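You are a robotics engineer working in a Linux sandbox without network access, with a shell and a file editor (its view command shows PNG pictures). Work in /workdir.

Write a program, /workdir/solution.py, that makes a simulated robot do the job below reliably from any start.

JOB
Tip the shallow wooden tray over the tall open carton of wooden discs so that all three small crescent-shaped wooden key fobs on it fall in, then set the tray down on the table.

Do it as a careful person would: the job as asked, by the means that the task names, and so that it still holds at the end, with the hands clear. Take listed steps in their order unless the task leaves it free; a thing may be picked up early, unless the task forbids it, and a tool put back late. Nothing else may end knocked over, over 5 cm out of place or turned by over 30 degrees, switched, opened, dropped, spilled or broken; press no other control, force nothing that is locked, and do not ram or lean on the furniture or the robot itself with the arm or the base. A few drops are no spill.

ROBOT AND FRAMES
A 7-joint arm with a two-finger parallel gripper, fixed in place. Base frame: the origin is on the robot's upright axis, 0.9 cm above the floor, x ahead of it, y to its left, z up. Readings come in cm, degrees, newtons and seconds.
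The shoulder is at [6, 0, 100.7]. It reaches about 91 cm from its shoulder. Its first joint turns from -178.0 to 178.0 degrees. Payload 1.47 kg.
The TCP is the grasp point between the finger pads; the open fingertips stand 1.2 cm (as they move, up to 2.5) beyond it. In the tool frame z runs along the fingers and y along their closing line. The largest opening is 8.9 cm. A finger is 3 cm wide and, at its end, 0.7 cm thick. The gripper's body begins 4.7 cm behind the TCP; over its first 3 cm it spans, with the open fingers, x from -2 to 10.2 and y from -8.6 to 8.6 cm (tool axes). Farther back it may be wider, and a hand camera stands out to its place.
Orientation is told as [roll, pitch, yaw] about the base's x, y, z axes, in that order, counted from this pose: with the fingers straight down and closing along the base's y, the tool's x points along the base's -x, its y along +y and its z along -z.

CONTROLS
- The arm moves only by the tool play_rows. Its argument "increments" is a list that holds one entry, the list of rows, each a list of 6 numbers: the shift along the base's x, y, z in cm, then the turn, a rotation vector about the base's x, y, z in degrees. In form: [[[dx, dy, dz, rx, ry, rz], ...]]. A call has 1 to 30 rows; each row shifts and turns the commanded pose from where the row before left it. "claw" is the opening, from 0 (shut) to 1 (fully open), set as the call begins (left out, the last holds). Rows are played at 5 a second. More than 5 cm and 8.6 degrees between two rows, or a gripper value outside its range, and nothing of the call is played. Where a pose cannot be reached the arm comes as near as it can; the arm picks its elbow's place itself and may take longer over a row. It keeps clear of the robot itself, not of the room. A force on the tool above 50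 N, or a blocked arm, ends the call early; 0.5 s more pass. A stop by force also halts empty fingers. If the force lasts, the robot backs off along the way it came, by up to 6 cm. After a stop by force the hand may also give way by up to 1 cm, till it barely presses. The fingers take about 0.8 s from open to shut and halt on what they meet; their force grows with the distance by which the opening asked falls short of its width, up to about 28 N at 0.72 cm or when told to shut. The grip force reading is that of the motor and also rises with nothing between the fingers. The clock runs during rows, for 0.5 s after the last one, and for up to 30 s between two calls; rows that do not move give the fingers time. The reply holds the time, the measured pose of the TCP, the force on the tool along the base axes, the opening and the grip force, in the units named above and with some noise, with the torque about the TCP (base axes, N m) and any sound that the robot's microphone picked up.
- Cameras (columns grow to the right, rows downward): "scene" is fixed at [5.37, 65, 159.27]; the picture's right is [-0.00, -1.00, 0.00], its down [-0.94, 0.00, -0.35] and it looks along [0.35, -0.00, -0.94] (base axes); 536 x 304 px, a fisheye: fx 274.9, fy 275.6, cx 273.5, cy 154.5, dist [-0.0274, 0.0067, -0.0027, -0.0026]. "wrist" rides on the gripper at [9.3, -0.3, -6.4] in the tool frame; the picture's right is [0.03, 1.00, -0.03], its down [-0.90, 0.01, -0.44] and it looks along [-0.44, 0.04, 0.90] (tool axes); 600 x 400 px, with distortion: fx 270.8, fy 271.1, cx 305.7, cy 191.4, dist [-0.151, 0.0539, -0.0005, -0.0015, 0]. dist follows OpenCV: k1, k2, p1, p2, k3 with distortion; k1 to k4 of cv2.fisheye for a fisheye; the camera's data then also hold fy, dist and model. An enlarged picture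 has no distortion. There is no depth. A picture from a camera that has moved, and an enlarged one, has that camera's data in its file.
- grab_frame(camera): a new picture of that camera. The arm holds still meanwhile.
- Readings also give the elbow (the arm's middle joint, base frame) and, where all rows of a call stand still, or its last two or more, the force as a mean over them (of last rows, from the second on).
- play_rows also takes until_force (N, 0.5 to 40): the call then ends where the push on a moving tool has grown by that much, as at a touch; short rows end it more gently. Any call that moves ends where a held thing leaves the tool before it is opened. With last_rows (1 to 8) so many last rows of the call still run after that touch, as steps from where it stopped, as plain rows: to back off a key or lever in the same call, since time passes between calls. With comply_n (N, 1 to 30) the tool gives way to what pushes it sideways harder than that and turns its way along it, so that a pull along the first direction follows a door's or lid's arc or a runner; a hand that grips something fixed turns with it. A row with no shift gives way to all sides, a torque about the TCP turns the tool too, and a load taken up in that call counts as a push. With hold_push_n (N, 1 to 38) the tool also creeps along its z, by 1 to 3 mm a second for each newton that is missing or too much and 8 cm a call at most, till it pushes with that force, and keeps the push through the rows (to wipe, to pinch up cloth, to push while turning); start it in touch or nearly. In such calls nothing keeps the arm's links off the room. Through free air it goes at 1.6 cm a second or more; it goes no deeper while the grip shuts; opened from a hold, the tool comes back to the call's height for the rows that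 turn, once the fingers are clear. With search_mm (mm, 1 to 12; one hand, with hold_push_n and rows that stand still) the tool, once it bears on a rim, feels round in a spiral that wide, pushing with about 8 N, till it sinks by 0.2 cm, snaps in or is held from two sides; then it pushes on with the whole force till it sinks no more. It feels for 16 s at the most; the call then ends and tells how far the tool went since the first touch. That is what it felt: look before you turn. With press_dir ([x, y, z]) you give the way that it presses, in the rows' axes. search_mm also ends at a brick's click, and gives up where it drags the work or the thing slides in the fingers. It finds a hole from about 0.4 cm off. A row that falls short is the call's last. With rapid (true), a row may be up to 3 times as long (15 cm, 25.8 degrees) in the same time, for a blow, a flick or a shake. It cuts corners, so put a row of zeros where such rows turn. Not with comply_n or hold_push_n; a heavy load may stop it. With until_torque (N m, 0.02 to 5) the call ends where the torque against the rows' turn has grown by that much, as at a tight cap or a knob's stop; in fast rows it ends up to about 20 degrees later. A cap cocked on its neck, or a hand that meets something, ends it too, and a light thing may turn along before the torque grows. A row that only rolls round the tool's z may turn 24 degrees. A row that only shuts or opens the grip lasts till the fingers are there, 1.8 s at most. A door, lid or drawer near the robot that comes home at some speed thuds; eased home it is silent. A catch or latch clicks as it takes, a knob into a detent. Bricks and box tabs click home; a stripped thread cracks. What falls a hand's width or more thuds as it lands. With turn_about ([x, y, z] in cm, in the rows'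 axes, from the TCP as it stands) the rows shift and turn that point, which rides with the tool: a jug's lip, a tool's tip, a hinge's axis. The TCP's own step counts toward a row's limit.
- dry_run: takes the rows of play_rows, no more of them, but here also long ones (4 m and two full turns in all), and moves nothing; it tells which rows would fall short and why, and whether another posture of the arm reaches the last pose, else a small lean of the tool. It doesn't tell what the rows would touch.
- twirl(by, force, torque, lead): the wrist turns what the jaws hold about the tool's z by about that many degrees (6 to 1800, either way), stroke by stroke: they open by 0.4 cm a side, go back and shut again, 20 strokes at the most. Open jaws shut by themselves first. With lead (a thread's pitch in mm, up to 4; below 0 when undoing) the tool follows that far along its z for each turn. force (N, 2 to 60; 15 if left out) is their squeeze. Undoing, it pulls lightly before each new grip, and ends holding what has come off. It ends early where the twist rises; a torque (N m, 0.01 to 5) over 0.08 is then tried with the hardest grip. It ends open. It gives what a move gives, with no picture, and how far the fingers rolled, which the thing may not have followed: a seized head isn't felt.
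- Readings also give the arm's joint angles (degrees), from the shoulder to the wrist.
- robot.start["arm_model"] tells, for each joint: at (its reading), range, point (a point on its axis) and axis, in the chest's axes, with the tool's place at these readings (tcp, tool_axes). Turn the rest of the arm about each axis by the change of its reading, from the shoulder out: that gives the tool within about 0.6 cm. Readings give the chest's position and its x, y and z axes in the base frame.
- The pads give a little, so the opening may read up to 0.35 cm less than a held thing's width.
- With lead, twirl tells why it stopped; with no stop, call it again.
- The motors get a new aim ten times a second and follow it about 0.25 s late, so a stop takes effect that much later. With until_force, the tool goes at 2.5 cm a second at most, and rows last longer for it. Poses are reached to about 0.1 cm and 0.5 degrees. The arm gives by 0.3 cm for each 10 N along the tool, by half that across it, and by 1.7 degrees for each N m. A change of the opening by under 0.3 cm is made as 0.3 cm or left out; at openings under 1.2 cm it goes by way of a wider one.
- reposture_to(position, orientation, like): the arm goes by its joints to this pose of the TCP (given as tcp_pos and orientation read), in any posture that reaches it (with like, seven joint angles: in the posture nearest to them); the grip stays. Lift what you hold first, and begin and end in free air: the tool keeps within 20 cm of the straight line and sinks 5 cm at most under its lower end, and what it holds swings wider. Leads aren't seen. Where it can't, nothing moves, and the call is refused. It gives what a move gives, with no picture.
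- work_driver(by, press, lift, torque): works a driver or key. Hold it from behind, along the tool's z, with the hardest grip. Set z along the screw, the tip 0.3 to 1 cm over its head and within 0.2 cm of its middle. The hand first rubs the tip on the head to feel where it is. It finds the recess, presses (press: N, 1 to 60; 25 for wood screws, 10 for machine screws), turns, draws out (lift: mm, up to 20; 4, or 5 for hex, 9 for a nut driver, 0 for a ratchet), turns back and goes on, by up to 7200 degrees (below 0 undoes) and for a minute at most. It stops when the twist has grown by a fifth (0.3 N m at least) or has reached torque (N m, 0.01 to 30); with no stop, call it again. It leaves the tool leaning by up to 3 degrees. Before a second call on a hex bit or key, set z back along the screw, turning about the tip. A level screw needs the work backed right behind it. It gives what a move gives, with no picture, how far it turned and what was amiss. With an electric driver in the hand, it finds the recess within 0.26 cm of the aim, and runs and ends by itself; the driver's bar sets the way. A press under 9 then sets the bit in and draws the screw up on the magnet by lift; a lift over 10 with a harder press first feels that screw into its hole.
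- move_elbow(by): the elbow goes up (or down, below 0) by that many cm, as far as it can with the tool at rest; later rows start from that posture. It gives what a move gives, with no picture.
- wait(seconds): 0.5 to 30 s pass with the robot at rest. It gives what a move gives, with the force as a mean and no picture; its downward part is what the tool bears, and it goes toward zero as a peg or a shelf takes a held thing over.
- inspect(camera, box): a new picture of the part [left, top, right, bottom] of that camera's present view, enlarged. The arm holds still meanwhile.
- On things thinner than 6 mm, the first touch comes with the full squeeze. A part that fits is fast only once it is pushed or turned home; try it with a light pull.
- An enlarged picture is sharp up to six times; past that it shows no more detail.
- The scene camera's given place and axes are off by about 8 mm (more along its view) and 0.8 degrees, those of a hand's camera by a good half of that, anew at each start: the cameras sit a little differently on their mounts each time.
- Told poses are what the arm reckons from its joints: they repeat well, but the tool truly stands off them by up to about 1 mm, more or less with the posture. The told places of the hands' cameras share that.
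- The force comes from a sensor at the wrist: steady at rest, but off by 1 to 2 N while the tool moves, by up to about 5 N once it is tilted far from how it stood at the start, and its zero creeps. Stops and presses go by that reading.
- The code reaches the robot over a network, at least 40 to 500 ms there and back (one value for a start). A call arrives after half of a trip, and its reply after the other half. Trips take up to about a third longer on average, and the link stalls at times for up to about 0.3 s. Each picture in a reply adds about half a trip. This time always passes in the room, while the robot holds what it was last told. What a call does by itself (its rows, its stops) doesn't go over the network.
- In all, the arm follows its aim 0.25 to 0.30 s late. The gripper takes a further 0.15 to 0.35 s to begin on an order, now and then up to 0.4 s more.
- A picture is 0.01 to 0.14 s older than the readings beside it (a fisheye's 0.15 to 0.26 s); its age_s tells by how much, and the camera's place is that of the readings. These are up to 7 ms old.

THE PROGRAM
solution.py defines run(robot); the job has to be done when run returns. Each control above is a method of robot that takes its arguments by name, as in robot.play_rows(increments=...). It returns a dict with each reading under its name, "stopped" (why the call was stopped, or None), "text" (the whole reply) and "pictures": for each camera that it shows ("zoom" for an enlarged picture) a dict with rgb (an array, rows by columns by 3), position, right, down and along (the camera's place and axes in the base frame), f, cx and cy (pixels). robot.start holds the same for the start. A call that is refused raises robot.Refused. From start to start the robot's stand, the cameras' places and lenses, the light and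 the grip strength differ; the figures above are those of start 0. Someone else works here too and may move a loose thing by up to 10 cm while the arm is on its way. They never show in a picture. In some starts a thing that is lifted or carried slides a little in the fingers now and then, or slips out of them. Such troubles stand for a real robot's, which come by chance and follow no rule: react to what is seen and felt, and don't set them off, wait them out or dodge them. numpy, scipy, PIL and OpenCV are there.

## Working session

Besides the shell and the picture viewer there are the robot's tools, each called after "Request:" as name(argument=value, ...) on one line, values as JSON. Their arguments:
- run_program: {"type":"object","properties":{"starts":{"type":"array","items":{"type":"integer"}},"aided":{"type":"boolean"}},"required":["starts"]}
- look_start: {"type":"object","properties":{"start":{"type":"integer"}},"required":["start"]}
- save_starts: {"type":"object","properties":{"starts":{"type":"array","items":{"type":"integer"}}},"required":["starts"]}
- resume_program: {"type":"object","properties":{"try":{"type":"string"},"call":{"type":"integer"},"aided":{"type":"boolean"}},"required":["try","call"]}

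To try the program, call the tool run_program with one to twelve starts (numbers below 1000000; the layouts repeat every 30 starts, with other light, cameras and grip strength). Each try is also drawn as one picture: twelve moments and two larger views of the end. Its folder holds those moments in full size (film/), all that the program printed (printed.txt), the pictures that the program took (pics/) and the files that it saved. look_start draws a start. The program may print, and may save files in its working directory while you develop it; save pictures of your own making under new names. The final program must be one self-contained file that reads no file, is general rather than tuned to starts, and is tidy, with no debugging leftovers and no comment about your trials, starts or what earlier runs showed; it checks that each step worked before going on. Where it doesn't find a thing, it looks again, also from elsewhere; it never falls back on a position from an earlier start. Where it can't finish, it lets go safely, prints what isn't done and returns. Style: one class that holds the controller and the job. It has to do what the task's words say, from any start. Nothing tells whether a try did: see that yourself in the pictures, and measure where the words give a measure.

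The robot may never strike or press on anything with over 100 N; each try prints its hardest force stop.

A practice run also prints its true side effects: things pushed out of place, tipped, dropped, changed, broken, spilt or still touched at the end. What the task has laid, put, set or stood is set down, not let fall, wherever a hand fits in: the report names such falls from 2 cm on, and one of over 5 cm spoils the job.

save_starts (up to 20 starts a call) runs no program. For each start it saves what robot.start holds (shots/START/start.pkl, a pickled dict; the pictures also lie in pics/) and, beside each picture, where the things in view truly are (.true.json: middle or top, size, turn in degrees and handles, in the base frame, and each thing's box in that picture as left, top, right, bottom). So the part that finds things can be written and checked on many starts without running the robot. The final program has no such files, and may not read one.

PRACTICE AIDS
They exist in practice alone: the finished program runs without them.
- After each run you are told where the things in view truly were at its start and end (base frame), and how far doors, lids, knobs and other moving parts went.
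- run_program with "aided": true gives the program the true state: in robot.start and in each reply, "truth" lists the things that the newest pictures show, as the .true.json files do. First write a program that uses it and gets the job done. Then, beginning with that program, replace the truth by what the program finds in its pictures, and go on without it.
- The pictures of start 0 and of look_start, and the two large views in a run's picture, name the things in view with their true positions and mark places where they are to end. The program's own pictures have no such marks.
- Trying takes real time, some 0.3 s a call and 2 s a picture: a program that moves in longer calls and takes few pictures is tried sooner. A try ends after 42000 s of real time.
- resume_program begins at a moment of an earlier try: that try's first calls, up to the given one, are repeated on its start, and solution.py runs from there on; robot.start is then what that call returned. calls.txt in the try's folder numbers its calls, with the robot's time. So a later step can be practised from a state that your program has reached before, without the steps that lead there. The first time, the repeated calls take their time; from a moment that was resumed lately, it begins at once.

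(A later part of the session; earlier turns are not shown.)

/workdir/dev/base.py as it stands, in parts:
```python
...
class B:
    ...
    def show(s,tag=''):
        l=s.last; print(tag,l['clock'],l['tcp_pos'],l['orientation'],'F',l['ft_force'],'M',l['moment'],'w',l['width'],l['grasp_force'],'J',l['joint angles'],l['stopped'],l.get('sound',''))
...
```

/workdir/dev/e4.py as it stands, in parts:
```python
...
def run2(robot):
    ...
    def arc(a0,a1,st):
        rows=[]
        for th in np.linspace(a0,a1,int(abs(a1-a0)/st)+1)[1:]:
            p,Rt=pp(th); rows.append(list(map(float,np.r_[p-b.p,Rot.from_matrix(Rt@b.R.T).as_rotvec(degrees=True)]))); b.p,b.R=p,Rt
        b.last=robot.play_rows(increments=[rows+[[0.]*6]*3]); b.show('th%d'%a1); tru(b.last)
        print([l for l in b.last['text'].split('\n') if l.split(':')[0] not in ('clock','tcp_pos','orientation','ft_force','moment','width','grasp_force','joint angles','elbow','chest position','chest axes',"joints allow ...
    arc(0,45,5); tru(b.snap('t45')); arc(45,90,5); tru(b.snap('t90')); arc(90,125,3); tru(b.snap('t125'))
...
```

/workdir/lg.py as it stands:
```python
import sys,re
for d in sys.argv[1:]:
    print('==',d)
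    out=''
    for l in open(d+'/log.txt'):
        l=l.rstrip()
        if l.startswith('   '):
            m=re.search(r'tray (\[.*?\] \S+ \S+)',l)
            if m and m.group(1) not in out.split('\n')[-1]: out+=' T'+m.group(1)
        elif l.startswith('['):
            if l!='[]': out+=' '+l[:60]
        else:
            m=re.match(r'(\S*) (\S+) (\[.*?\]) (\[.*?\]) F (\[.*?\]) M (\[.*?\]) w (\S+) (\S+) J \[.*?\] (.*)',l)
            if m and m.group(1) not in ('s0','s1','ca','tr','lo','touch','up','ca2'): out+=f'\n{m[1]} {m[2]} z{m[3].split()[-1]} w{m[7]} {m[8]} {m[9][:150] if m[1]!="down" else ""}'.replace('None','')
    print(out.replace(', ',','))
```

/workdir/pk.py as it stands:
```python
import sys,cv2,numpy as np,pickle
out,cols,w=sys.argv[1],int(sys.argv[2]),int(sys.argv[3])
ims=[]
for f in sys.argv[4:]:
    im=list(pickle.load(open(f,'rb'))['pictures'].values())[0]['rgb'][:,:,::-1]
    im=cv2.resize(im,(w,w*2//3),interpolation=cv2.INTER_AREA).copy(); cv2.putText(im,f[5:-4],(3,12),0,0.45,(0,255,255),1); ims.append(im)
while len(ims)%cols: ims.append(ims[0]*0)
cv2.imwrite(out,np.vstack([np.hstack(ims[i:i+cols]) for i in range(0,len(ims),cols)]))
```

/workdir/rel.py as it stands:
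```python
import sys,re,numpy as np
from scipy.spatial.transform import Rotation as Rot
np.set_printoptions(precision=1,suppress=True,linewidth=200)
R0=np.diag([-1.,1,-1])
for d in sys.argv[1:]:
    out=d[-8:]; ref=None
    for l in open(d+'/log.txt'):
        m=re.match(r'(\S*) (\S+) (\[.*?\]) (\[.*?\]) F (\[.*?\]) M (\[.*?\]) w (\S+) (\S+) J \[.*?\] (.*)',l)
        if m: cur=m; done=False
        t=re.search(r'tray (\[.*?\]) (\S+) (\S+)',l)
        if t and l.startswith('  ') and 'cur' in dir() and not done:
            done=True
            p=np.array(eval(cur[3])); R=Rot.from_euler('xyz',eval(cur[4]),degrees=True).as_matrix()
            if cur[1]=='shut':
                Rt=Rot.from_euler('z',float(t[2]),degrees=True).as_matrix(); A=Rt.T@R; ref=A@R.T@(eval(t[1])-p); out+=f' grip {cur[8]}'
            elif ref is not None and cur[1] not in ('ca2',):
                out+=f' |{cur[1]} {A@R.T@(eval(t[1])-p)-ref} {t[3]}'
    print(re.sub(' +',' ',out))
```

Request:
run_program(starts=[2,3,4,5,7,12], aided=true)

```text
start 2: the program ran to its end; ended at 61 s after 39 calls; force stops 0; side effects: none; picture: runs/006_start2/film.png
truly, at the start (base frame, cm): wooden drying tray middle [35.3, 46.3, 78.5], turned -43.0 degrees; open carton middle [62.5, 37.5, 84.1], turned -49.0 degrees; wooden key fob middle [35.3, 46.2, 78.3], turned 47.0 degrees; wooden key fob middle [32.4, 49.0, 78.3], turned 47.0 degrees; wooden key fob middle [38.2, 43.5, 78.3], turned 47.0 degrees
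truly, at the end (base frame, cm): wooden drying tray middle [35.3, 46.5, 78.5], turned -43.0 degrees; open carton middle [62.5, 37.5, 84.1], turned -49.0 degrees; wooden key fob middle [64.3, 34.4, 85.1], turned 72.0 degrees; wooden key fob middle [66.6, 37.0, 86.0], turned 134.0 degrees; wooden key fob middle [63.3, 37.2, 86.2], turned -21.0 degrees; wooden blank middle [49.7, 55.0, 77.6], turned -32.0 degrees; sanded wooden disc middle [35.2, 66.7, 77.9], turned -84.0 degrees; folded sandpaper middle [54.2, 52.4, 78.4], its own corners [[50.2, 51.6, 77.4], [50.8, 51.1, 80.5], [54.9, 56.0, 80.5], [54.2, 56.5, 77.4]], 53% lying open; sanded wooden disc middle [34.5, 68.3, 77.6], turned -84.0 degrees; sanded wooden disc middle [30.8, 69.4, 77.9], turned -48.0 degrees; sanded wooden disc middle [32.5, 69.9, 78.2], turned -47.0 degrees; sanded wooden disc middle [41.6, 68.0, 77.6], turned -52.0 degrees; sanded wooden disc middle [45.0, 68.3, 77.9], turned -29.0 degrees; narrow-taped wooden blank middle [60.7, 32.7, 84.6], turned -49.0 degrees; sanded wooden disc middle [29.9, 72.8, 77.6], turned -15.0 degrees; sanded wooden disc middle [47.7, 68.2, 77.6], turned -29.0 degrees

start 3: the program ran to its end; ended at 61 s after 39 calls; force stops 0; side effects: none; picture: runs/006_start3/film.png
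truly, at the start (base frame, cm): wooden drying tray middle [19.8, 56.1, 78.9], turned -36.0 degrees; open carton middle [50.9, 49.7, 84.5], turned -42.0 degrees; wooden key fob middle [19.8, 56.0, 78.7], turned 54.0 degrees; wooden key fob middle [16.6, 58.4, 78.7], turned 54.0 degrees; wooden key fob middle [23.1, 53.7, 78.7], turned 54.0 degrees
truly, at the end (base frame, cm): wooden drying tray middle [19.7, 56.0, 78.9], turned -36.0 degrees; open carton middle [50.9, 49.7, 84.5], turned -42.0 degrees; wooden key fob middle [19.7, 56.0, 78.7], turned 54.0 degrees; wooden key fob middle [16.5, 58.3, 78.7], turned 54.0 degrees; wooden key fob middle [23.0, 53.6, 78.7], turned 54.0 degrees; sanded wooden disc middle [20.7, 73.1, 78.2], turned -47.0 degrees; wooden blank middle [35.9, 65.4, 77.9], turned -24.0 degrees; folded sandpaper middle [40.7, 63.4, 78.8], its own corners [[36.8, 62.1, 77.8], [37.5, 61.6, 80.9], [40.9, 67.1, 80.9], [40.2, 67.5, 77.8]], 53% lying open; sanded wooden disc middle [33.3, 77.7, 77.9], turned -77.0 degrees; white tape strip middle [48.6, 46.5, 85.9], turned 24.0 degrees; shrink-wrapped fob pack middle [47.6, 42.1, 81.0], turned -42.0 degrees; sanded wooden disc middle [31.6, 79.8, 78.2], turned -77.0 degrees; narrow-taped wooden blank middle [49.4, 46.3, 85.5], turned -42.0 degrees; wooden blank middle [50.6, 45.9, 84.9], turned -4.0 degrees; wooden blank middle [50.8, 47.0, 85.0], turned 29.0 degrees; wooden blank middle [51.8, 49.2, 85.0], turned 33.0 degrees

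start 4: the program ran to its end; ended at 70 s after 39 calls; force stops 0; side effects: none; picture: runs/006_start4/film.png
truly, at the start (base frame, cm): wooden drying tray middle [17.8, 56.3, 78.6], turned -60.0 degrees; open carton middle [50.2, 50.9, 84.3], turned -38.0 degrees; wooden key fob middle [19.9, 52.7, 78.4], turned 30.0 degrees
truly, at the end (base frame, cm): wooden drying tray middle [18.1, 55.9, 78.6], turned -60.0 degrees; open carton middle [50.2, 50.9, 84.3], turned -38.0 degrees; sanded wooden disc middle [18.0, 75.3, 78.0], turned -69.0 degrees; sanded wooden disc middle [14.2, 78.6, 78.3], turned -43.0 degrees; wooden blank middle [34.2, 65.6, 77.7], turned -20.0 degrees; sanded wooden disc middle [23.7, 76.7, 77.7], turned -40.0 degrees; folded sandpaper middle [39.1, 63.9, 78.6], its own corners [[35.3, 62.3, 77.6], [36.0, 61.9, 80.7], [39.1, 67.6, 80.7], [38.3, 68.0, 77.6]], 53% lying open; sanded wooden disc middle [30.8, 76.8, 77.7], turned -85.0 degrees; sanded wooden disc middle [29.4, 79.2, 78.0], turned -85.0 degrees; sanded wooden disc middle [23.2, 88.5, 78.0], turned -85.0 degrees; small printed box middle [37.9, 89.2, 81.0], turned -95.0 degrees

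start 5: the program ran to its end; ended at 55 s after 39 calls; force stops 0; side effects: none; picture: runs/006_start5/film.png
truly, at the start (base frame, cm): wooden drying tray middle [22.2, 53.4, 77.8], turned -36.0 degrees; open carton middle [49.1, 47.7, 83.4], turned -42.0 degrees; wooden key fob middle [22.3, 53.3, 77.6], turned 54.0 degrees; wooden key fob middle [19.1, 55.7, 77.6], turned 54.0 degrees; wooden key fob middle [25.5, 51.0, 77.6], turned 54.0 degrees
truly, at the end (base frame, cm): wooden drying tray middle [22.2, 53.3, 77.8], turned -37.0 degrees; open carton middle [49.1, 47.7, 83.4], turned -42.0 degrees; wooden blank middle [34.3, 63.6, 76.8], turned -25.0 degrees; folded sandpaper middle [39.1, 61.6, 77.7], its own corners [[35.2, 60.3, 76.7], [35.9, 59.8, 79.8], [39.3, 65.2, 79.8], [38.6, 65.7, 76.7]], 53% lying open; sanded wooden disc middle [24.7, 75.6, 76.8], turned -45.0 degrees; wooden blank middle [49.2, 49.1, 84.2], turned 166.0 degrees; sanded wooden disc middle [30.7, 81.5, 76.8], turned -61.0 degrees; sanded wooden disc middle [28.5, 83.1, 77.4], turned -61.0 degrees; double-sided tape roll middle [52.7, 70.8, 77.9], turned -87.0 degrees

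start 7: the program ran to its end; ended at 53 s after 39 calls; force stops 0; side effects: none; picture: runs/006_start7/film.png
truly, at the start (base frame, cm): wooden drying tray middle [12.9, 51.9, 78.8], turned -22.0 degrees; open carton middle [44.7, 47.0, 84.4], turned -37.0 degrees; wooden key fob middle [13.0, 51.9, 78.6], turned 68.0 degrees; wooden key fob middle [9.3, 53.4, 78.6], turned 68.0 degrees; wooden key fob middle [16.7, 50.4, 78.6], turned 68.0 degrees
truly, at the end (base frame, cm): wooden drying tray middle [13.1, 51.7, 78.8], turned -23.0 degrees; open carton middle [44.7, 47.0, 84.4], turned -37.0 degrees; wooden key fob middle [48.3, 47.5, 85.8], turned 125.0 degrees; wooden key fob middle [52.3, 52.7, 84.4], turned -32.0 degrees; wooden key fob middle [47.1, 45.1, 86.0], turned -9.0 degrees; wooden blank middle [28.4, 61.3, 77.8], turned -19.0 degrees; sanded wooden disc middle [12.0, 70.3, 78.1], turned -52.0 degrees; sanded wooden disc middle [10.5, 71.3, 77.8], turned -52.0 degrees; folded sandpaper middle [33.3, 59.7, 78.7], its own corners [[29.5, 58.0, 77.7], [30.3, 57.7, 80.8], [33.2, 63.4, 80.8], [32.4, 63.8, 77.7]], 53% lying open; sanded wooden disc middle [17.6, 72.2, 77.8], turned -39.0 degrees; wooden blank middle [38.5, 42.5, 79.7], turned 134.0 degrees; wooden blank middle [39.7, 44.6, 82.2], turned 147.0 degrees; wooden blank middle [40.3, 45.5, 83.1], turned 60.0 degrees; sanded wooden disc middle [8.5, 75.5, 78.1], turned -53.0 degrees; sanded wooden disc middle [10.3, 75.9, 78.4], turned -53.0 degrees; sanded wooden disc middle [25.4, 73.2, 77.8], turned -65.0 degrees

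start 12: the program ran to its end; ended at 67 s after 39 calls; force stops 0; side effects: none; picture: runs/006_start12/film.png
truly, at the start (base frame, cm): wooden drying tray middle [24.9, 50.2, 78.6], turned -34.0 degrees; open carton middle [53.2, 43.0, 84.2], turned -46.0 degrees; wooden key fob middle [25.0, 50.2, 78.4], turned 56.0 degrees; wooden key fob middle [21.6, 52.4, 78.4], turned 56.0 degrees; wooden key fob middle [28.3, 48.0, 78.4], turned 56.0 degrees
truly, at the end (base frame, cm): wooden drying tray middle [25.6, 49.7, 78.6], turned -34.0 degrees; open carton middle [53.2, 43.0, 84.2], turned -46.0 degrees; wooden key fob middle [54.6, 48.8, 84.2], turned 92.0 degrees; wooden key fob middle [58.4, 42.3, 85.6], turned 44.0 degrees; wooden key fob middle [55.2, 41.2, 85.4], turned -39.0 degrees; wooden blank middle [39.5, 59.8, 77.6], turned -29.0 degrees; folded sandpaper middle [44.1, 57.4, 78.5], its own corners [[40.1, 56.4, 77.5], [40.8, 55.9, 80.6], [44.6, 61.1, 80.6], [43.9, 61.6, 77.5]], 53% lying open; wooden blank middle [48.6, 42.3, 82.9], turned 50.0 degrees; sanded wooden disc middle [19.7, 72.1, 77.9], turned -97.0 degrees; sanded wooden disc middle [19.4, 73.8, 77.6], turned -97.0 degrees; sanded wooden disc middle [30.7, 72.4, 77.6], turned -49.0 degrees; shrink-wrapped fob pack middle [49.4, 35.7, 80.7], turned -46.0 degrees; white tape strip middle [51.0, 38.7, 85.1], turned 19.0 degrees; narrow-taped wooden blank middle [51.8, 38.4, 84.7], turned -47.0 degrees; wooden blank middle [52.9, 42.1, 83.4], turned 10.0 degrees; wooden blank middle [52.6, 39.1, 84.6], turned -8.0 degrees
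```

```bash
cd /workdir; python3 rel.py runs/006_start{2,3,4,5,7,12}; python3 lg.py runs/006_start3 | head -6; for s in 2 7; do grep -v '^ \{3\}\|^\[' runs/006_start$s/log.txt | sed 's/ F .* J/ J/; s/stopped.*/STOP/; s/None//; s/, /,/g' | sed -n '4,5p;8p;14,18p'; done; python3 pk.py m.png 4 400 runs/006_start{2,4}/{mid0,lo0,shut,high,pre,t45,t90,t125}.pkl
```

```text
6_start2 grip 26.8 |lift [0. 0. 0.] 1 |lift [ 0.1 -0. -0. ] 0 |lift [ 0. -0. -0.] 0 |pre [ 0.1 0. -0. ] 0 |th45 [ 0.1 -0. -0. ] 45 |th90 [ 0.1 0. -0.1] 90 |th125 [ 0. -0. 0.] 125 |th0 [ 0. 0. -0.1] 0 | [0.1 0. 0. ] 0 |down [ 0. 0. -0.] 0
6_start3 grip 23.0 |lift [ 0. -0.1 -3. ] 0 |lift [ 0.1 -0.1 -9. ] 0 |lift [ 0.1 -0.1 -17. ] 0 |pre [-15.3 -16.2 -16. ] 0 |th45 [ 3.7 -16.2 -28.1] 0 |th90 [ 24.5 -16. -23.8] 0 |th125 [ 36. -16.2 -10.9] 0 |th0 [-15.2 -16.2 -16. ] 0 | [ 0.1 -0.1 -2. ] 0 |down [ 0.1 -0.1 -1.6] 0
6_start4 grip 20.6 |lift [-0.1 -0.1 -0.1] 0 |lift [-0. -0.1 -0.1] 1 |lift [-0. -0. -0.1] 1 |pre [-0. -0. -0.1] 1 |th45 [ 0. -0. -0.1] 45 |th90 [-0. -0. -0.1] 90 |th125 [-0.1 -0. -0. ] 125 |th0 [ 0.3 -0.1 -0.2] 1 | [ 0.3 0. -0.1] 1 |down [ 0.3 0. -0.2] 0
6_start5 grip 25.9 |lift [ 0. -0. -0.1] 0 |lift [ 0.1 -0.1 -0.7] 1 |lift [ 0.1 -0. -0.6] 1 |pre [ 0. -0.1 -0.6] 1 |th45 [ 0. -0. -0.7] 44 |th90 [ 0. -0. -0.6] 90 |th125 [ 0.1 -0. -0.6] 124 |th0 [ 0. -0.1 -0.7] 1 | [ 0.1 -0.1 -1.6] 3 |down [ 0.1 0. -1.3] 0
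6_start7 grip 19.5 |lift [-0.1 -0. -0.1] 0 |lift [-0.1 -0. -0.1] 0 |lift [ 0. -0. -0.6] 1 |pre [ 0.1 -0.1 -1.5] 4 |th45 [ 0.2 -0.1 -1.7] 43 |th90 [ 0.4 -0.1 -1.5] 86 |th125 [ 0.5 -0. -1.1] 116 |th0 [ 0.6 -0.1 -1.8] 10 | [ 0.3 -0. -1.5] 3 |down [ 0.3 -0. -1.2] 0
_start12 grip 20.1 |lift [ 0.1 -0. -0.1] 1 |lift [-0. -0. -0.1] 1 |lift [ 0. -0. -0.6] 1 |pre [ 0.1 -0.1 -0.5] 1 |th45 [ 0.1 -0. -0.5] 45 |th90 [ 0.6 -0.1 -0.6] 88 |th125 [ 0.9 0. -0.4] 120 |th0 [ 0.9 -0. -0.7] 6 | [ 0.8 -0.1 -0.6] 6 |down [ 0.8 -0.1 -0.6] 0
== runs/006_start3
 T[19.8,56.1,78.9] -36 0
shut 25.8 z81.15] w0.48 23.0  T[19.8,56.1,78.9] -36 0
lift 27.8 z84.2] w0.0 19.3 stopped in row 6: the held thing left the tool; the commanded pose is now the measured one T[19.7,56.0,78.9] -36 0
lift 30.0 z90.19] w0.0 19.4  T[19.7,56.0,78.9] -36 0
lift 32.0 z98.18] w0.0 19.4  T[19.7,56.0,78.9] -36 0
tr 12.6 [30.22,40.88,100.78] [0.0,25.1,-133.1] J [34.8,-18.0,25.1,136.0,3.2,36.0,11.4]  
lo 16.2 [30.29,41.9,94.63] [0.1,45.4,136.8] J [36.0,29.8,52.3,98.3,-54.0,100.9,142.9]  
touch 21.5 [30.27,41.86,80.73] [0.3,45.0,137.0] J [39.7,42.8,45.7,102.7,-61.6,91.0,154.1] STOP
pre 34.6 [49.18,42.65,96.65] [-0.3,45.1,130.8] J [36.5,44.0,40.2,69.7,-64.5,102.0,125.1]  
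th45 38.1 [51.69,39.84,102.84] [-0.2,0.0,130.9] J [5.0,38.6,58.8,69.3,-32.3,88.3,107.2]  
th90 41.6 [56.59,34.14,103.42] [0.1,-44.9,130.8] J [-13.1,57.5,69.6,58.0,-7.3,92.4,90.6]  
th125 45.5 [60.24,29.87,100.91] [0.3,-79.9,130.6] J [-4.0,82.5,73.3,23.1,7.5,112.5,86.3]  
th0 51.4 [49.12,42.7,96.71] [-0.2,44.8,130.8] J [37.5,43.5,38.6,69.6,-63.2,101.5,124.8]  
tr 10.4 [10.08,44.94,101.18] [-0.2,25.0,-112.2] J [82.2,-21.1,4.9,139.1,-9.8,38.6,25.7]  
lo 13.8 [9.84,45.81,94.99] [-0.1,44.9,157.9] J [76.2,20.1,31.3,102.4,-42.6,94.7,140.8]  
touch 18.4 [9.88,45.81,80.95] [-0.1,44.9,158.0] J [78.2,33.4,27.6,107.3,-49.1,82.4,152.7] STOP
pre 30.1 [30.61,49.1,96.87] [0.1,45.1,143.2] J [66.3,30.9,18.8,82.5,-46.8,95.8,128.7]  
th45 33.2 [33.56,46.84,102.97] [0.0,0.1,143.3] J [40.1,13.8,22.5,90.5,-5.5,76.8,100.0]  
th90 36.4 [39.51,42.4,103.59] [0.3,-44.9,142.6] J [17.9,20.9,20.0,88.3,35.9,86.9,67.9]  
th125 39.9 [43.91,39.04,101.16] [-0.8,-79.8,143.8] J [5.9,41.8,22.3,79.7,53.4,103.9,57.1]  
th0 45.3 [30.6,49.09,96.94] [0.0,45.2,142.7] J [66.6,31.0,18.4,82.3,-46.5,96.0,128.8]  
```

View /workdir/m.png

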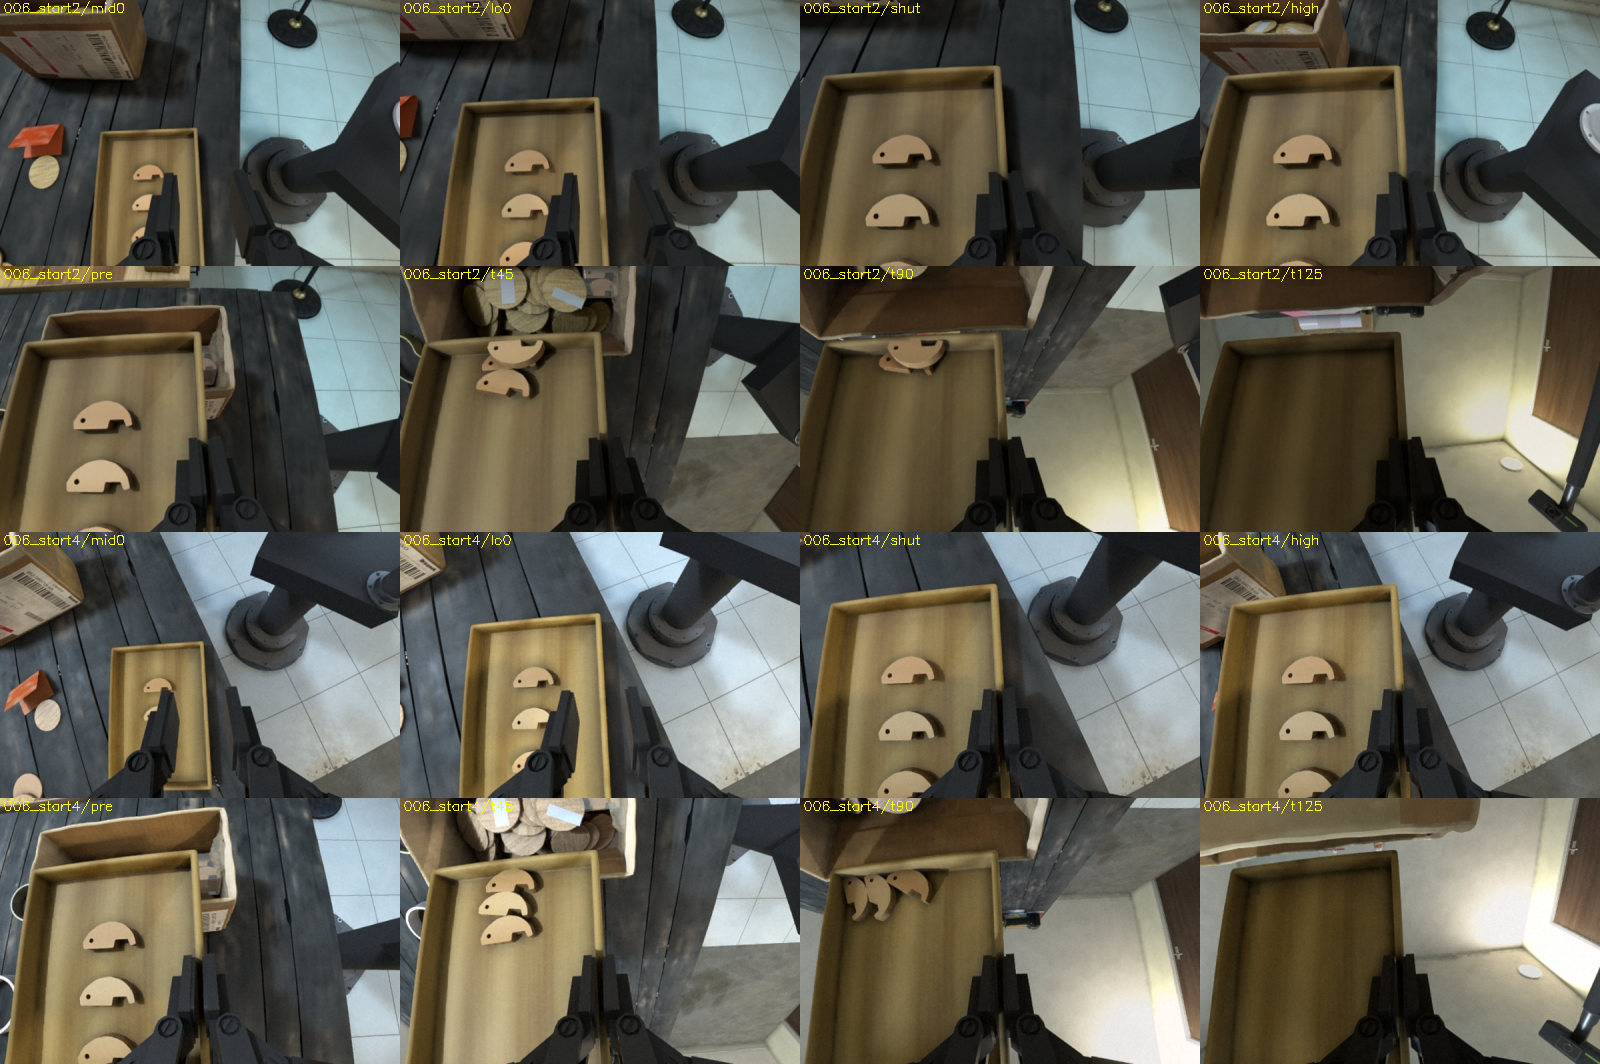

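```bash
cd /workdir; cat > dev/vis.py <<'E'
"""Tip a shallow tray of key fobs into a tall carton, then set the tray back on the table.

Lengths are in cm, angles in degrees, places in the base frame unless told otherwise.
A box (the tray or the carton) has the middle of its rim, a yaw and a size; its first axis is
the way of pouring: along the tray, and across the carton.
"""
from types import SimpleNamespace

import cv2
import numpy as np
from scipy.optimize import least_squares
from scipy.spatial.transform import Rotation

X, Y, Z = np.eye(3)
FINGERS_DOWN = np.diag([-1.0, 1.0, -1.0])

# Nominal sizes, by which the things are recognised; the actual ones are measured.
TRAY_SIZE = np.array([20.0, 14.0, 2.2])
CARTON_SIZE = np.array([10.2, 20.6, 13.4])
WALL = 0.5
SIDES = ((0, 1), (1, 1), (0, -1), (1, -1))


# ---------------------------------------------------------------- geometry

def turn(axis, angle):
    return Rotation.from_rotvec(axis * angle, degrees=True).as_matrix()


def heading_of(vector):
    return np.degrees(np.arctan2(vector[1], vector[0]))


def half_turn_offset(angle):
    """The angle's offset from the nearest multiple of 180 degrees."""
    return (angle + 90) % 180 - 90


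def tool_pose(reply):
    axes = Rotation.from_euler("xyz", reply["orientation"], degrees=True).as_matrix()
    return np.array(reply["tcp_pos"], float), axes @ FINGERS_DOWN


def make_box(rim, yaw, size):
    return SimpleNamespace(rim=np.array(rim, float), yaw=yaw, size=np.array(size, float),
                           axes=turn(Z, yaw))


def side_points(size, axis, sign, count=30):
    """Points along one outer edge of a box's rim, and their outward normal, in its own frame."""
    points = np.zeros((count, 3))
    points[:, axis] = sign * size[axis] / 2
    points[:, 1 - axis] = np.linspace(-0.45, 0.45, count) * size[1 - axis]
    return points, sign * np.eye(3)[axis]


# ---------------------------------------------------------------- pictures

def make_view(reply):
    """A wrist picture with its camera, its colour maps and the part that the fingers leave free."""
    camera = reply["pictures"]["wrist"]
    rgb = cv2.GaussianBlur(np.asarray(camera["rgb"], np.float32), (0, 0), 1.0)
    red, blue = rgb[..., 0], rgb[..., 2]
    view = SimpleNamespace(
        camera=camera, eye=np.array(camera["position"], float), rgb=rgb,
        warmth=red - 0.7 * blue,
        wood=np.clip(((red - blue) / (red + blue + 12) - 0.04) / 0.1, 0, 1),
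        free=np.ones(red.shape, np.float32))
    view.tcp, view.axes = tool_pose(reply)
    inner = reply["width"] / 2
    tip = 1.7 if inner > 3.5 else 3.0
    for sign in (-1, 1):
        finger = [(x, sign * (inner + y), z) for x in (-2.0, 2.0)
                  for y, z in ((-0.6, tip), (1.6, tip), (-0.6, -4.5), (5.5, -4.5))]
        hide(view, view.tcp + np.array(finger) @ view.axes.T)
    return view


def project(view, points):
    camera = view.camera
    local = (points - view.eye) @ np.array([camera["right"], camera["down"], camera["along"]]).T
    depth = np.maximum(local[..., 2], 0.1)
    x, y = local[..., 0] / depth, local[..., 1] / depth
    k1, k2, p1, p2, k3 = camera["dist"]
    r2 = np.minimum(x * x + y * y, 3.5)
    gain = 1 + r2 * (k1 + r2 * (k2 + r2 * k3)) + 2 * (p1 * y.clip(-2, 2) + p2 * x.clip(-2, 2))
    return np.stack([camera["cx"] + camera["f"] * (x * gain + p2 * r2),
                     camera["cy"] + camera["fy"] * (y * gain + p1 * r2)], -1)


def hide(view, corners):
    """Mark what lies behind a convex body as not seen."""
    outline = cv2.convexHull(project(view, corners).clip(-4000, 4000).astype(np.int32))
    cv2.fillConvexPoly(view.free, outline, 0)


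def sample(image, pixels):
    """The image's values at a two-dimensional array of pixels; zero outside it."""
    return cv2.remap(image, pixels.clip(-9, 9999).astype(np.float32), None, cv2.INTER_LINEAR)


def level_grid(middle, yaw, reach_x, reach_y, step):
    """A level grid of points; its first index runs along the yaw."""
    x, y = (np.arange(-round(reach / step), round(reach / step) + 1) * step
            for reach in (reach_x, reach_y))
    return middle + (x[:, None, None] * X + y[None, :, None] * Y) @ turn(Z, yaw).T


def table_height(first, second):
    """The height of the level plane on which two views from above agree, or None."""
    details = []
    for view in (first, second):
        grey = np.log(view.rgb.mean(2) + 10)
        detail = cv2.GaussianBlur(grey, (0, 0), 1.5) - cv2.GaussianBlur(grey, (0, 0), 6)
        details.append(np.tanh(detail / 0.1) * view.free)
    middle = (first.eye + second.eye) / 2
    grid = level_grid(middle, 0, 42, 42, 0.6)

    def agreement(depth):
        a, b = (sample(detail, project(view, grid - depth * Z))
                for view, detail in zip((first, second), details))
        return (a * b).sum() / np.sqrt((a * a).sum() * (b * b).sum() + 1e-9)

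    depth = max(np.arange(35, 75, 1.0), key=agreement)
    depth = max(depth + np.arange(-1, 1.1, 0.2), key=agreement)
    return middle[2] - depth if agreement(depth) > 0.1 else None


def search_box(view, table_z, size):
    """The likeliest place of a wood-coloured box of this size on the table, and its score."""
    step, reach = 0.5, 62
    foot = np.array([view.eye[0], view.eye[1], table_z])
    layers = []
    for height in (size[2], 0):
        pixels = project(view, level_grid(foot + height * Z, 0, reach, reach, step))
        layers += [sample(view.wood * view.free, pixels),
                   sample((1 - view.wood) * view.free, pixels)]
    layers = np.dstack(layers)
    count = len(layers)
    places = level_grid(np.zeros(3), 0, reach, reach, step)
    cells = np.round(size[:2] * 0.8 / step).astype(int) | 1
    best_score, best = -1.0, None
    for yaw in range(-90, 90, 4):
        spin = cv2.getRotationMatrix2D((count // 2, count // 2), -yaw, 1)
        turned = cv2.warpAffine(layers, spin, (count, count))
        contrasts = []
        for axis, sign in SIDES:
            strips = cv2.blur(turned, (cells[1], 1) if axis == 0 else (1, cells[0]))
            inside, outside = (np.roll(strips, -sign * round((size[axis] / 2 + gap) / step), axis)
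                               for gap in (-1.0, 1.0))
            wall_seen = -sign * places[..., axis] > size[axis] / 2
            contrasts.append(np.where(wall_seen, inside[..., 2] * outside[..., 3],
                                      inside[..., 0] * outside[..., 1]))
        filled = cv2.blur(turned[..., 0], (cells[1], cells[0]))
        score = (np.mean(contrasts, 0) + np.min(contrasts, 0)) / 2 * np.minimum(2 * filled, 1)
        peak = np.unravel_index(score.argmax(), score.shape)
        if score[peak] > best_score:
            best_score = score[peak]
            best = make_box(foot + size[2] * Z + turn(Z, yaw) @ places[peak], yaw, size)
    return best, best_score


def outline_rays(view, box, span):
    """Rays to the sharpest fall from wood to table near each side of the box's outline."""
    offsets = np.arange(-span - 0.2, span + 0.21, 0.05)
    found = []
    for axis, sign in SIDES:
        points, normal = side_points(box.size, axis, sign)
        wall_seen = (view.eye - box.rim) @ box.axes @ normal > box.size[axis] / 2
        drop = box.size[2] if wall_seen else 0.0
        comb = box.rim + (points[:, None] + offsets[:, None] * normal - drop * Z) @ box.axes.T
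        pixels = project(view, comb)
        warmth = sample(view.warmth, pixels)
        fall = (warmth[:, :-8] - warmth[:, 8:]) / (np.abs(warmth).max(1, keepdims=True) + 10)
        seen = sample(view.free, pixels).min(1) > 0.99
        edges = comb[np.arange(len(comb)), fall.argmax(1) + 4][seen & (fall.max(1) > 0.2)]
        found.append(SimpleNamespace(axis=axis, sign=sign, drop=drop, eye=view.eye,
                                     rays=edges - view.eye, seen=seen.sum()))
    return found


def outline_errors(side, box):
    reach = (box.rim[2] - side.drop - side.eye[2]) / side.rays[:, 2:]
    local = (side.eye + side.rays * reach - box.rim) @ box.axes
    return side.sign * local[:, side.axis] - box.size[side.axis] / 2


def fit_box(views, guess, measure=False):
    """Fit a box's place and yaw to its outline; with measure, its height and size too.

    Gives None unless the pictures bear out the sides that they show.
    """
    def changed(change):
        change = np.pad(change, (0, 6 - len(change)))
        return make_box(guess.rim + change[[0, 1, 3]], guess.yaw + change[2],
                        guess.size + np.append(change[4:], 0))

    def errors(change, sides):
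        return np.concatenate([outline_errors(side, changed(change)) for side in sides]
                              + [0.05 * change])

    change = np.zeros(6 if measure else 3)
    for span in (2.0, 1.0, 0.5):
        sides = [side for view in views for side in outline_rays(view, changed(change), span)]
        change = least_squares(errors, change, args=(sides,), loss="cauchy", f_scale=span / 4).x
    box = changed(change)
    seen = np.array([side.seen for side in sides]).reshape(-1, 4).sum(0)
    fitting = np.array([(np.abs(outline_errors(side, box)) < 0.4).sum()
                        for side in sides]).reshape(-1, 4).sum(0)
    shown = seen >= 8
    box.dbg = (seen, fitting)
    if (shown.sum() < 3 or np.any(fitting[shown] < 0.4 * seen[shown])
            or fitting.sum() < 0.65 * seen.sum() or np.any(np.abs(box.size / guess.size - 1) > 0.15)):
        box.bad = True
    return box
E
cat > t1.py <<'E'
import sys,pickle,glob,time; sys.path.insert(0,'dev')
from vis import *
np.set_printoptions(precision=2,suppress=True,linewidth=200)
def load(f):
    r=pickle.load(open(f,'rb')); v=make_view(r); v.T={t['name']:t for t in r.get('truth',[])}; return v
def err(b,t):
    return np.r_[b.rim-np.r_[t['centre'][:2],t['foot_top_z'][1]],half_turn_offset(b.yaw-t['yaw'])]
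if __name__=='__main__':
  for s in range(1,13):
    d=f'runs/005_start{s}/'
    s0,s1,ca,tr=[load(d+n+'.pkl') for n in ('s0','s1','ca','tr')]
    T=s1.T['wooden drying tray'];C=s1.T['open carton']; z=T['foot_top_z'][0]
    t=time.time(); h=table_height(s0,s1); t1=time.time()-t
    print(s,'base %.0f'%np.linalg.norm(s0.eye-s1.eye),'dz',None if h is None else round(h-z,2),end=' ')
    for sz,tt,cl in ((TRAY_SIZE,T,tr),(CARTON_SIZE,C,ca)):
        for v in (s0,s1):
            t=time.time(); b,sc=search_box(v,z,sz); t2=time.time()-t
            print('%.2f/%.1f'%(sc,np.linalg.norm(err(b,tt)[:2])),end=' ')
        b=fit_box([s1,cl],b,True); print(err(b,tt),b.size[:2],(b.dbg[1]/np.maximum(b.dbg[0],1)).min().round(2),hasattr(b,'bad')*'BAD',end=' | ')
    print()
  print(t1,t2)
E
python3 t1.py
```

```text
Traceback (most recent call last):
  File "/workdir/t1.py", line 11, in <module>
    s0,s1,ca,tr=[load(d+n+'.pkl') for n in ('s0','s1','ca','tr')]
                 ~~~~^^^^^^^^^^^^
  File "/workdir/t1.py", line 5, in load
    r=pickle.load(open(f,'rb')); v=make_view(r); v.T={t['name']:t for t in r.get('truth',[])}; return v
                                   ~~~~~~~~~^^^
  File "/workdir/dev/vis.py", line 69, in make_view
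    view.tcp, view.axes = tool_pose(reply)
                          ~~~~~~~~~^^^^^^^
  File "/workdir/dev/vis.py", line 40, in tool_pose
    axes = Rotation.from_euler("xyz", reply["orientation"], degrees=True).as_matrix()
                                      ~~~~~^^^^^^^^^^^^^^^
KeyError: 'orientation'
```

```bash
cd /workdir; python3 - <<'E'
s=open('dev/vis.py').read()
s=s.replace('''def make_view(reply):
    """A wrist picture with its camera, its colour maps and the part that the fingers leave free."""
    camera = reply["pictures"]["wrist"]
''','''def camera_axes(camera):
    return np.array([camera["right"], camera["down"], camera["along"]], float).T


def tool_in_camera(reply):
    """The tool's place and axes in the frame of the wrist camera."""
    camera = reply["pictures"]["wrist"]
    tcp, axes = tool_pose(reply)
    return camera_axes(camera).T @ (tcp - camera["position"]), camera_axes(camera).T @ axes


def make_view(camera, mount, opening):
    """A wrist picture with its camera, its colour maps and the part that the fingers leave free."""
''')
s=s.replace('''    view.tcp, view.axes = tool_pose(reply)
    inner = reply["width"] / 2
''','''    view.tcp, view.axes = view.eye + camera_axes(camera) @ mount[0], camera_axes(camera) @ mount[1]
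    inner = opening / 2
''')
s=s.replace('''@ np.array([camera["right"], camera["down"], camera["along"]]).T
''','''@ camera_axes(camera)
''')
open('dev/vis.py','w').write(s)
s=open('t1.py').read()
s=s.replace("v=make_view(r);","n=f.split('/')[-1]; st=int(f.split('/')[-2].split('start')[1]); w=8.9 if n[:2] in ('s0','s1','ca','tr') and n[:3]!='ca2' else 3.2 if n[:2] in ('mi','lo','en','ca') else 0.5; v=make_view(r['pictures']['wrist'],tool_in_camera(pickle.load(open(f'shots/{st}/start.pkl','rb'))),w);")
open('t1.py','w').write(s)
E
python3 t1.py
```

```text
1 base 27 dz 0.53 0.37/32.8 0.97/0.5 [-0.73 -0.18 -0.5   0.03] [19.87 13.93] 1.0  | 0.92/0.6 0.76/1.2 [-0.74 -0.05 -0.89  0.4 ] [10.38 20.73] 1.0  | 
2 base 10 dz 1.02 0.92/0.4 0.93/0.4 [ 0.27  0.09 -0.19 -0.4 ] [20.26 14.21] 1.0  | 0.81/0.1 0.76/0.4 [ 0.39 -0.01  0.11 -0.48] [10.42 20.79] 1.0  | 
3 base 31 dz 0.36 0.98/0.5 0.99/1.0 [ 0.16 -0.59 -0.79  0.08] [19.87 13.99] 1.0  | 0.40/2.9 0.81/1.3 [ 0.09 -0.56 -0.82  0.31] [10.34 20.64] 1.0  | 
4 base 32 dz 0.23 0.38/27.3 0.99/0.5 [-0.2  -0.25 -0.65 -0.22] [20.32 14.29] 1.0  | 0.79/0.8 0.38/24.3 [-23.63   4.48   0.48 -22.4 ] [10.14 21.58] 0.26 BAD | 
5 base 28 dz 0.15 0.40/22.2 0.97/0.8 [ 0.96 -0.15  0.41  0.5 ] [20.05 14.11] 1.0  | 0.97/0.9 0.68/0.9 [0.98 0.05 0.84 0.  ] [10.28 20.8 ] 0.98  | 
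6 base 51 dz 0.59 0.31/28.1 0.99/0.2 [-0.11 -0.03  0.22 -0.21] [20.19 14.15] 1.0  | 0.21/35.8 0.83/0.3 [-0.09 -0.04  0.55  0.24] [10.31 20.73] 1.0  | 
7 base 42 dz -0.25 0.88/0.3 0.92/0.8 [ 0.07 -0.35 -0.58 -0.08] [19.7  13.93] 1.0  | 0.41/36.9 0.63/0.6 [ 0.05 -0.35 -1.2   0.38] [10.45 20.82] 0.9  | 
8 base 3 dz 2.56 0.99/0.7 0.99/0.7 [-0.44 -0.46  0.31  0.44] [20.15 14.16] 1.0  | 0.82/1.2 0.67/1.2 [-0.5  -0.47  1.25  0.39] [10.18 20.28] 1.0  | 
9 base 35 dz 0.29 0.99/0.4 0.98/0.4 [ 0.18 -0.02  0.13  0.61] [19.8  13.92] 1.0  | 0.61/36.1 0.52/29.3 [-29.61   5.41  -2.12  79.66] [11.6  20.74] 0.18 BAD | 
10 base 1 dz 3.39 1.00/0.6 1.00/0.6 [-0.16 -0.4  -0.43  0.82] [20.07 14.13] 1.0  | 0.42/22.5 0.42/22.4 [-22.04   3.76   0.34   5.51] [ 9.03 20.3 ] 0.17 BAD | 
11 base 37 dz 0.49 0.69/0.4 0.97/0.5 [ 0.01  0.22  0.4  -0.28] [19.98 14.02] 1.0  | 0.40/32.5 0.78/0.5 [-0.06  0.17  0.44 -0.  ] [10.37 20.72] 1.0  | 
12 base 39 dz -0.04 0.71/0.4 0.99/0.5 [ 0.48  0.27 -0.49  0.24] [20.29 14.24] 1.0  | 0.41/31.1 0.79/0.4 [ 0.48  0.08 -0.06 -0.46] [10.4  20.76] 0.82  | 
0.07804155349731445 0.17224860191345215
```

```bash
cd /workdir; cat > t2.py <<'E'
from t1 import *
ims=[]
for s in (4,9,10):
    v=load(f'runs/005_start{s}/s1.pkl')
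    a=v.camera['rgb'][:,:,::-1]*(0.5+0.5*v.free[...,None]); 
    ims.append(np.vstack([a,np.dstack([v.wood*255]*2+[np.maximum(v.wood*255,100*(1-v.free))])]))
cv2.imwrite('m.png',cv2.resize(np.hstack(ims),None,fx=0.75,fy=0.75,interpolation=cv2.INTER_AREA))
E
python3 t2.py
```

```text
[ WARN:0@0.308] global loadsave.cpp:1063 imwrite_ Unsupported depth image for selected encoder is fallbacked to CV_8U.
```

View /workdir/m.png

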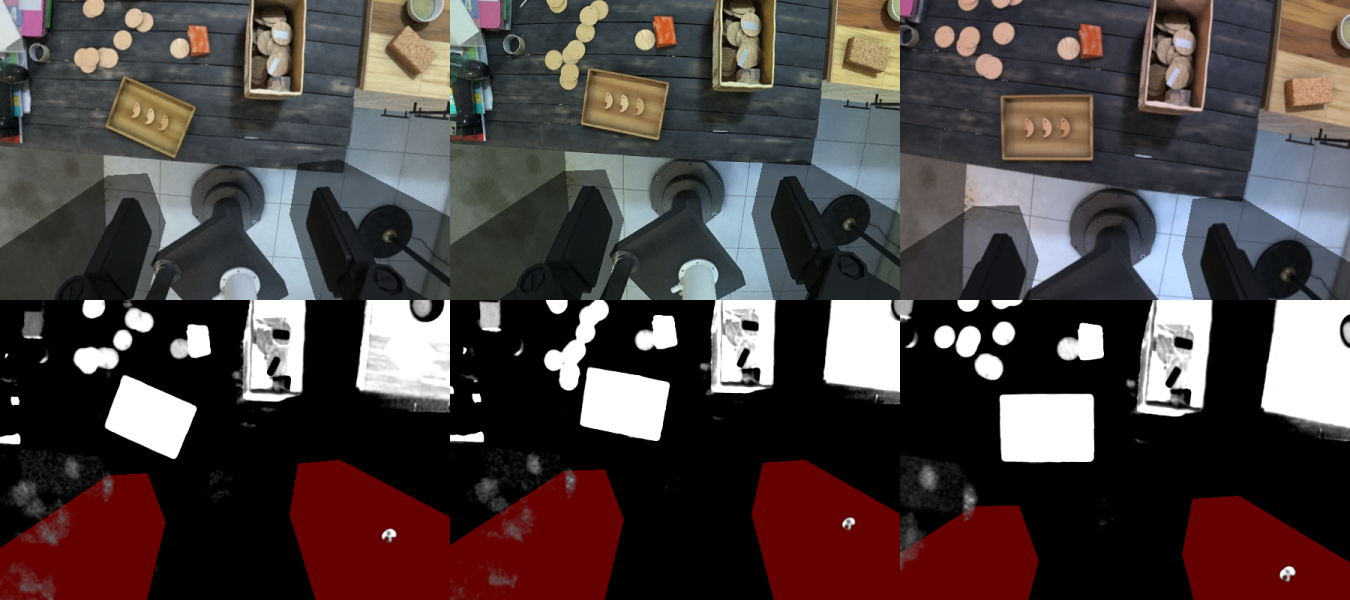

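```bash
cd /workdir; cat > t3.py <<'E'
from t1 import *
import json
A=[]
for s in range(40):
    r=pickle.load(open(f'shots/{s}/start.pkl','rb')); v=make_view(r['pictures']['wrist'],tool_in_camera(r),8.9)
    T={t['name']:t for t in json.load(open(f'shots/{s}/pics/000_wrist.true.json'))['things']}
    t=T['wooden drying tray'];c=T['open carton']
    ch=(v.rgb[...,0]-v.rgb[...,2])/(v.rgb[...,0]+v.rgb[...,2]+12)
    def st(p,q):
        px=project(v,p); ok=sample(v.free,px)>.99
        return np.percentile(sample(ch,px)[ok],q) if ok.sum()>20 else np.full(len(q),np.nan)
    a=st(level_grid(np.array(t['centre']),t['yaw'],8,5,.3),[5,50])
    b=st(level_grid(np.r_[c['centre'][:2],c['foot_top_z'][0]]+turn(Z,c['yaw'])@[0,-17,0],c['yaw'],10,3,.3),[50,95])
    A.append(np.r_[a,b])
A=np.array(A); print(np.nanmin(A,0),np.nanmean(A,0),np.nanmax(A,0))
E
python3 t3.py
cat > dev/e5.py <<'E'
def run(robot):
    b=B(robot)
    r=robot.dry_run(increments=[[[10,10,-10,0,0,-100],[10,10,0,0,0,-100],[0,0,0,0,0,-120],[40,10,0,0,0,0]]]); print({k:v for k,v in r.items()})
    r=robot.dry_run(increments=[[[10,10,-10,0,0,-100]]]); print({k:v for k,v in r.items()})
    r=robot.dry_run(increments=[[[10,10,-10,0,0,-100],[15,10,0,0,0,0],[2,0,0,0,0,0],[2,0,0,0,0,0],[2,0,0,0,0,0]]]); print({k:v for k,v in r.items()})
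E
cat dev/base.py dev/e5.py > solution.py
```

```text
[ 0.1   0.12 -0.17 -0.07] [ 0.21  0.26 -0.07  0.03] [0.31 0.36 0.03 0.11]
```

Request:
run_program(starts=[0], aided=true)

```text
start 0: the program ran to its end; ended at 0 s after 3 calls; force stops 0; side effects: none; picture: runs/007_start0/film.png
truly, at the start (base frame, cm): wooden drying tray middle [24.0, 50.3, 77.7], turned -43.0 degrees; open carton middle [56.0, 42.8, 83.3], turned -43.0 degrees; wooden key fob middle [24.0, 50.3, 77.5], turned 47.0 degrees; wooden key fob middle [21.1, 53.0, 77.5], turned 47.0 degrees; wooden key fob middle [26.9, 47.5, 77.5], turned 47.0 degrees
truly, at the end (base frame, cm): wooden drying tray middle [24.0, 50.3, 77.7], turned -43.0 degrees; open carton middle [56.0, 42.8, 83.3], turned -43.0 degrees; wooden key fob middle [24.0, 50.3, 77.5], turned 47.0 degrees; wooden key fob middle [21.1, 53.0, 77.5], turned 47.0 degrees; wooden key fob middle [26.9, 47.5, 77.5], turned 47.0 degrees
ay', 'centre': [24.0, 50.3, 77.7], 'size': [20.0, 14.0, 2.2], 'yaw': -43.0, 'tilt': 0, 'foot_top_z': [76.6, 78.8]}, {'name': 'open carton', 'centre': [56.0, 42.8, 83.3], 'size': [10.2, 20.6, 13.4], 'yaw': -43.0, 'tilt': 0, 'foot_top_z': [76.6, 90.1]}, {'name': 'wooden key fob', 'centre': [24.0, 50.3, 77.5], 'size': [4.2, 2.0, 0.8], 'yaw': 47.0, 'tilt': 0, 'foot_top_z': [77.1, 77.9]}, {'name': 'wooden key fob', 'centre': [21.1, 53.0, 77.5], 'size': [4.2, 2.0, 0.8], 'yaw': 47.0, 'tilt': 0, 'foot_top_z': [77.1, 77.9]}, {'name': 'wooden key fob', 'centre': [26.9, 47.5, 77.5], 'size': [4.2, 2.0, 0.8], 'yaw': 47.0, 'tilt': 0, 'foot_top_z': [77.1, 77.9]}], 'pictures': {}}
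{'stopped': None, 'text': 'every row is in reach', 'every row is in reach': '', 'truth': [{'name': 'wooden drying tray', 'centre': [24.0, 50.3, 77.7], 'size': [20.0, 14.0, 2.2], 'yaw': -43.0, 'tilt': 0, 'foot_top_z': [76.6, 78.8]}, {'name': 'open carton', 'centre': [56.0, 42.8, 83.3], 'size': [10.2, 20.6, 13.4], 'yaw': -43.0, 'tilt': 0, 'foot_top_z': [76.6, 90.1]}, {'name': 'wooden key fob', 'centre': [24.0, 50.3, 77.5], 'size': [4.2, 2.0, 0.8], 'yaw': 47.0, 'tilt': 0, 'foot_top_z': [77.1, 77.9]}, {'name': 'wooden key fob', 'centre': [21.1, 53.0, 77.5], 'size': [4.2, 2.0, 0.8], 'yaw': 47.0, 'tilt': 0, 'foot_top_z': [77.1, 77.9]}, {'name': 'wooden key fob', 'centre': [26.9, 47.5, 77.5], 'size': [4.2, 2.0, 0.8], 'yaw': 47.0, 'tilt': 0, 'foot_top_z': [77.1, 77.9]}], 'pictures': {}}
{'stopped': None, 'text': 'would fall short: row 2, 3, 4, 5 (row 2: the arm is stretched; short by 6.1 cm and 0.0 degrees; no clear posture reaches the last pose from here)', 'would fall short': 'row 2, 3, 4, 5 (row 2: the arm is stretched; short by 6.1 cm and 0.0 degrees; no clear posture reaches the last pose from here)', 'truth': [{'name': 'wooden drying tray', 'centre': [24.0, 50.3, 77.7], 'size': [20.0, 14.0, 2.2], 'yaw': -43.0, 'tilt': 0, 'foot_top_z': [76.6, 78.8]}, {'name': 'open carton', 'centre': [56.0, 42.8, 83.3], 'size': [10.2, 20.6, 13.4], 'yaw': -43.0, 'tilt': 0, 'foot_top_z': [76.6, 90.1]}, {'name': 'wooden key fob', 'centre': [24.0, 50.3, 77.5], 'size': [4.2, 2.0, 0.8], 'yaw': 47.0, 'tilt': 0, 'foot_top_z': [77.1, 77.9]}, {'name': 'wooden key fob', 'centre': [21.1, 53.0, 77.5], 'size': [4.2, 2.0, 0.8], 'yaw': 47.0, 'tilt': 0, 'foot_top_z': [77.1, 77.9]}, {'name': 'wooden key fob', 'centre': [26.9, 47.5, 77.5], 'size': [4.2, 2.0, 0.8], 'yaw': 47.0, 'tilt': 0, 'foot_top_z': [77.1,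 77.9]}], 'pictures': {}}
```

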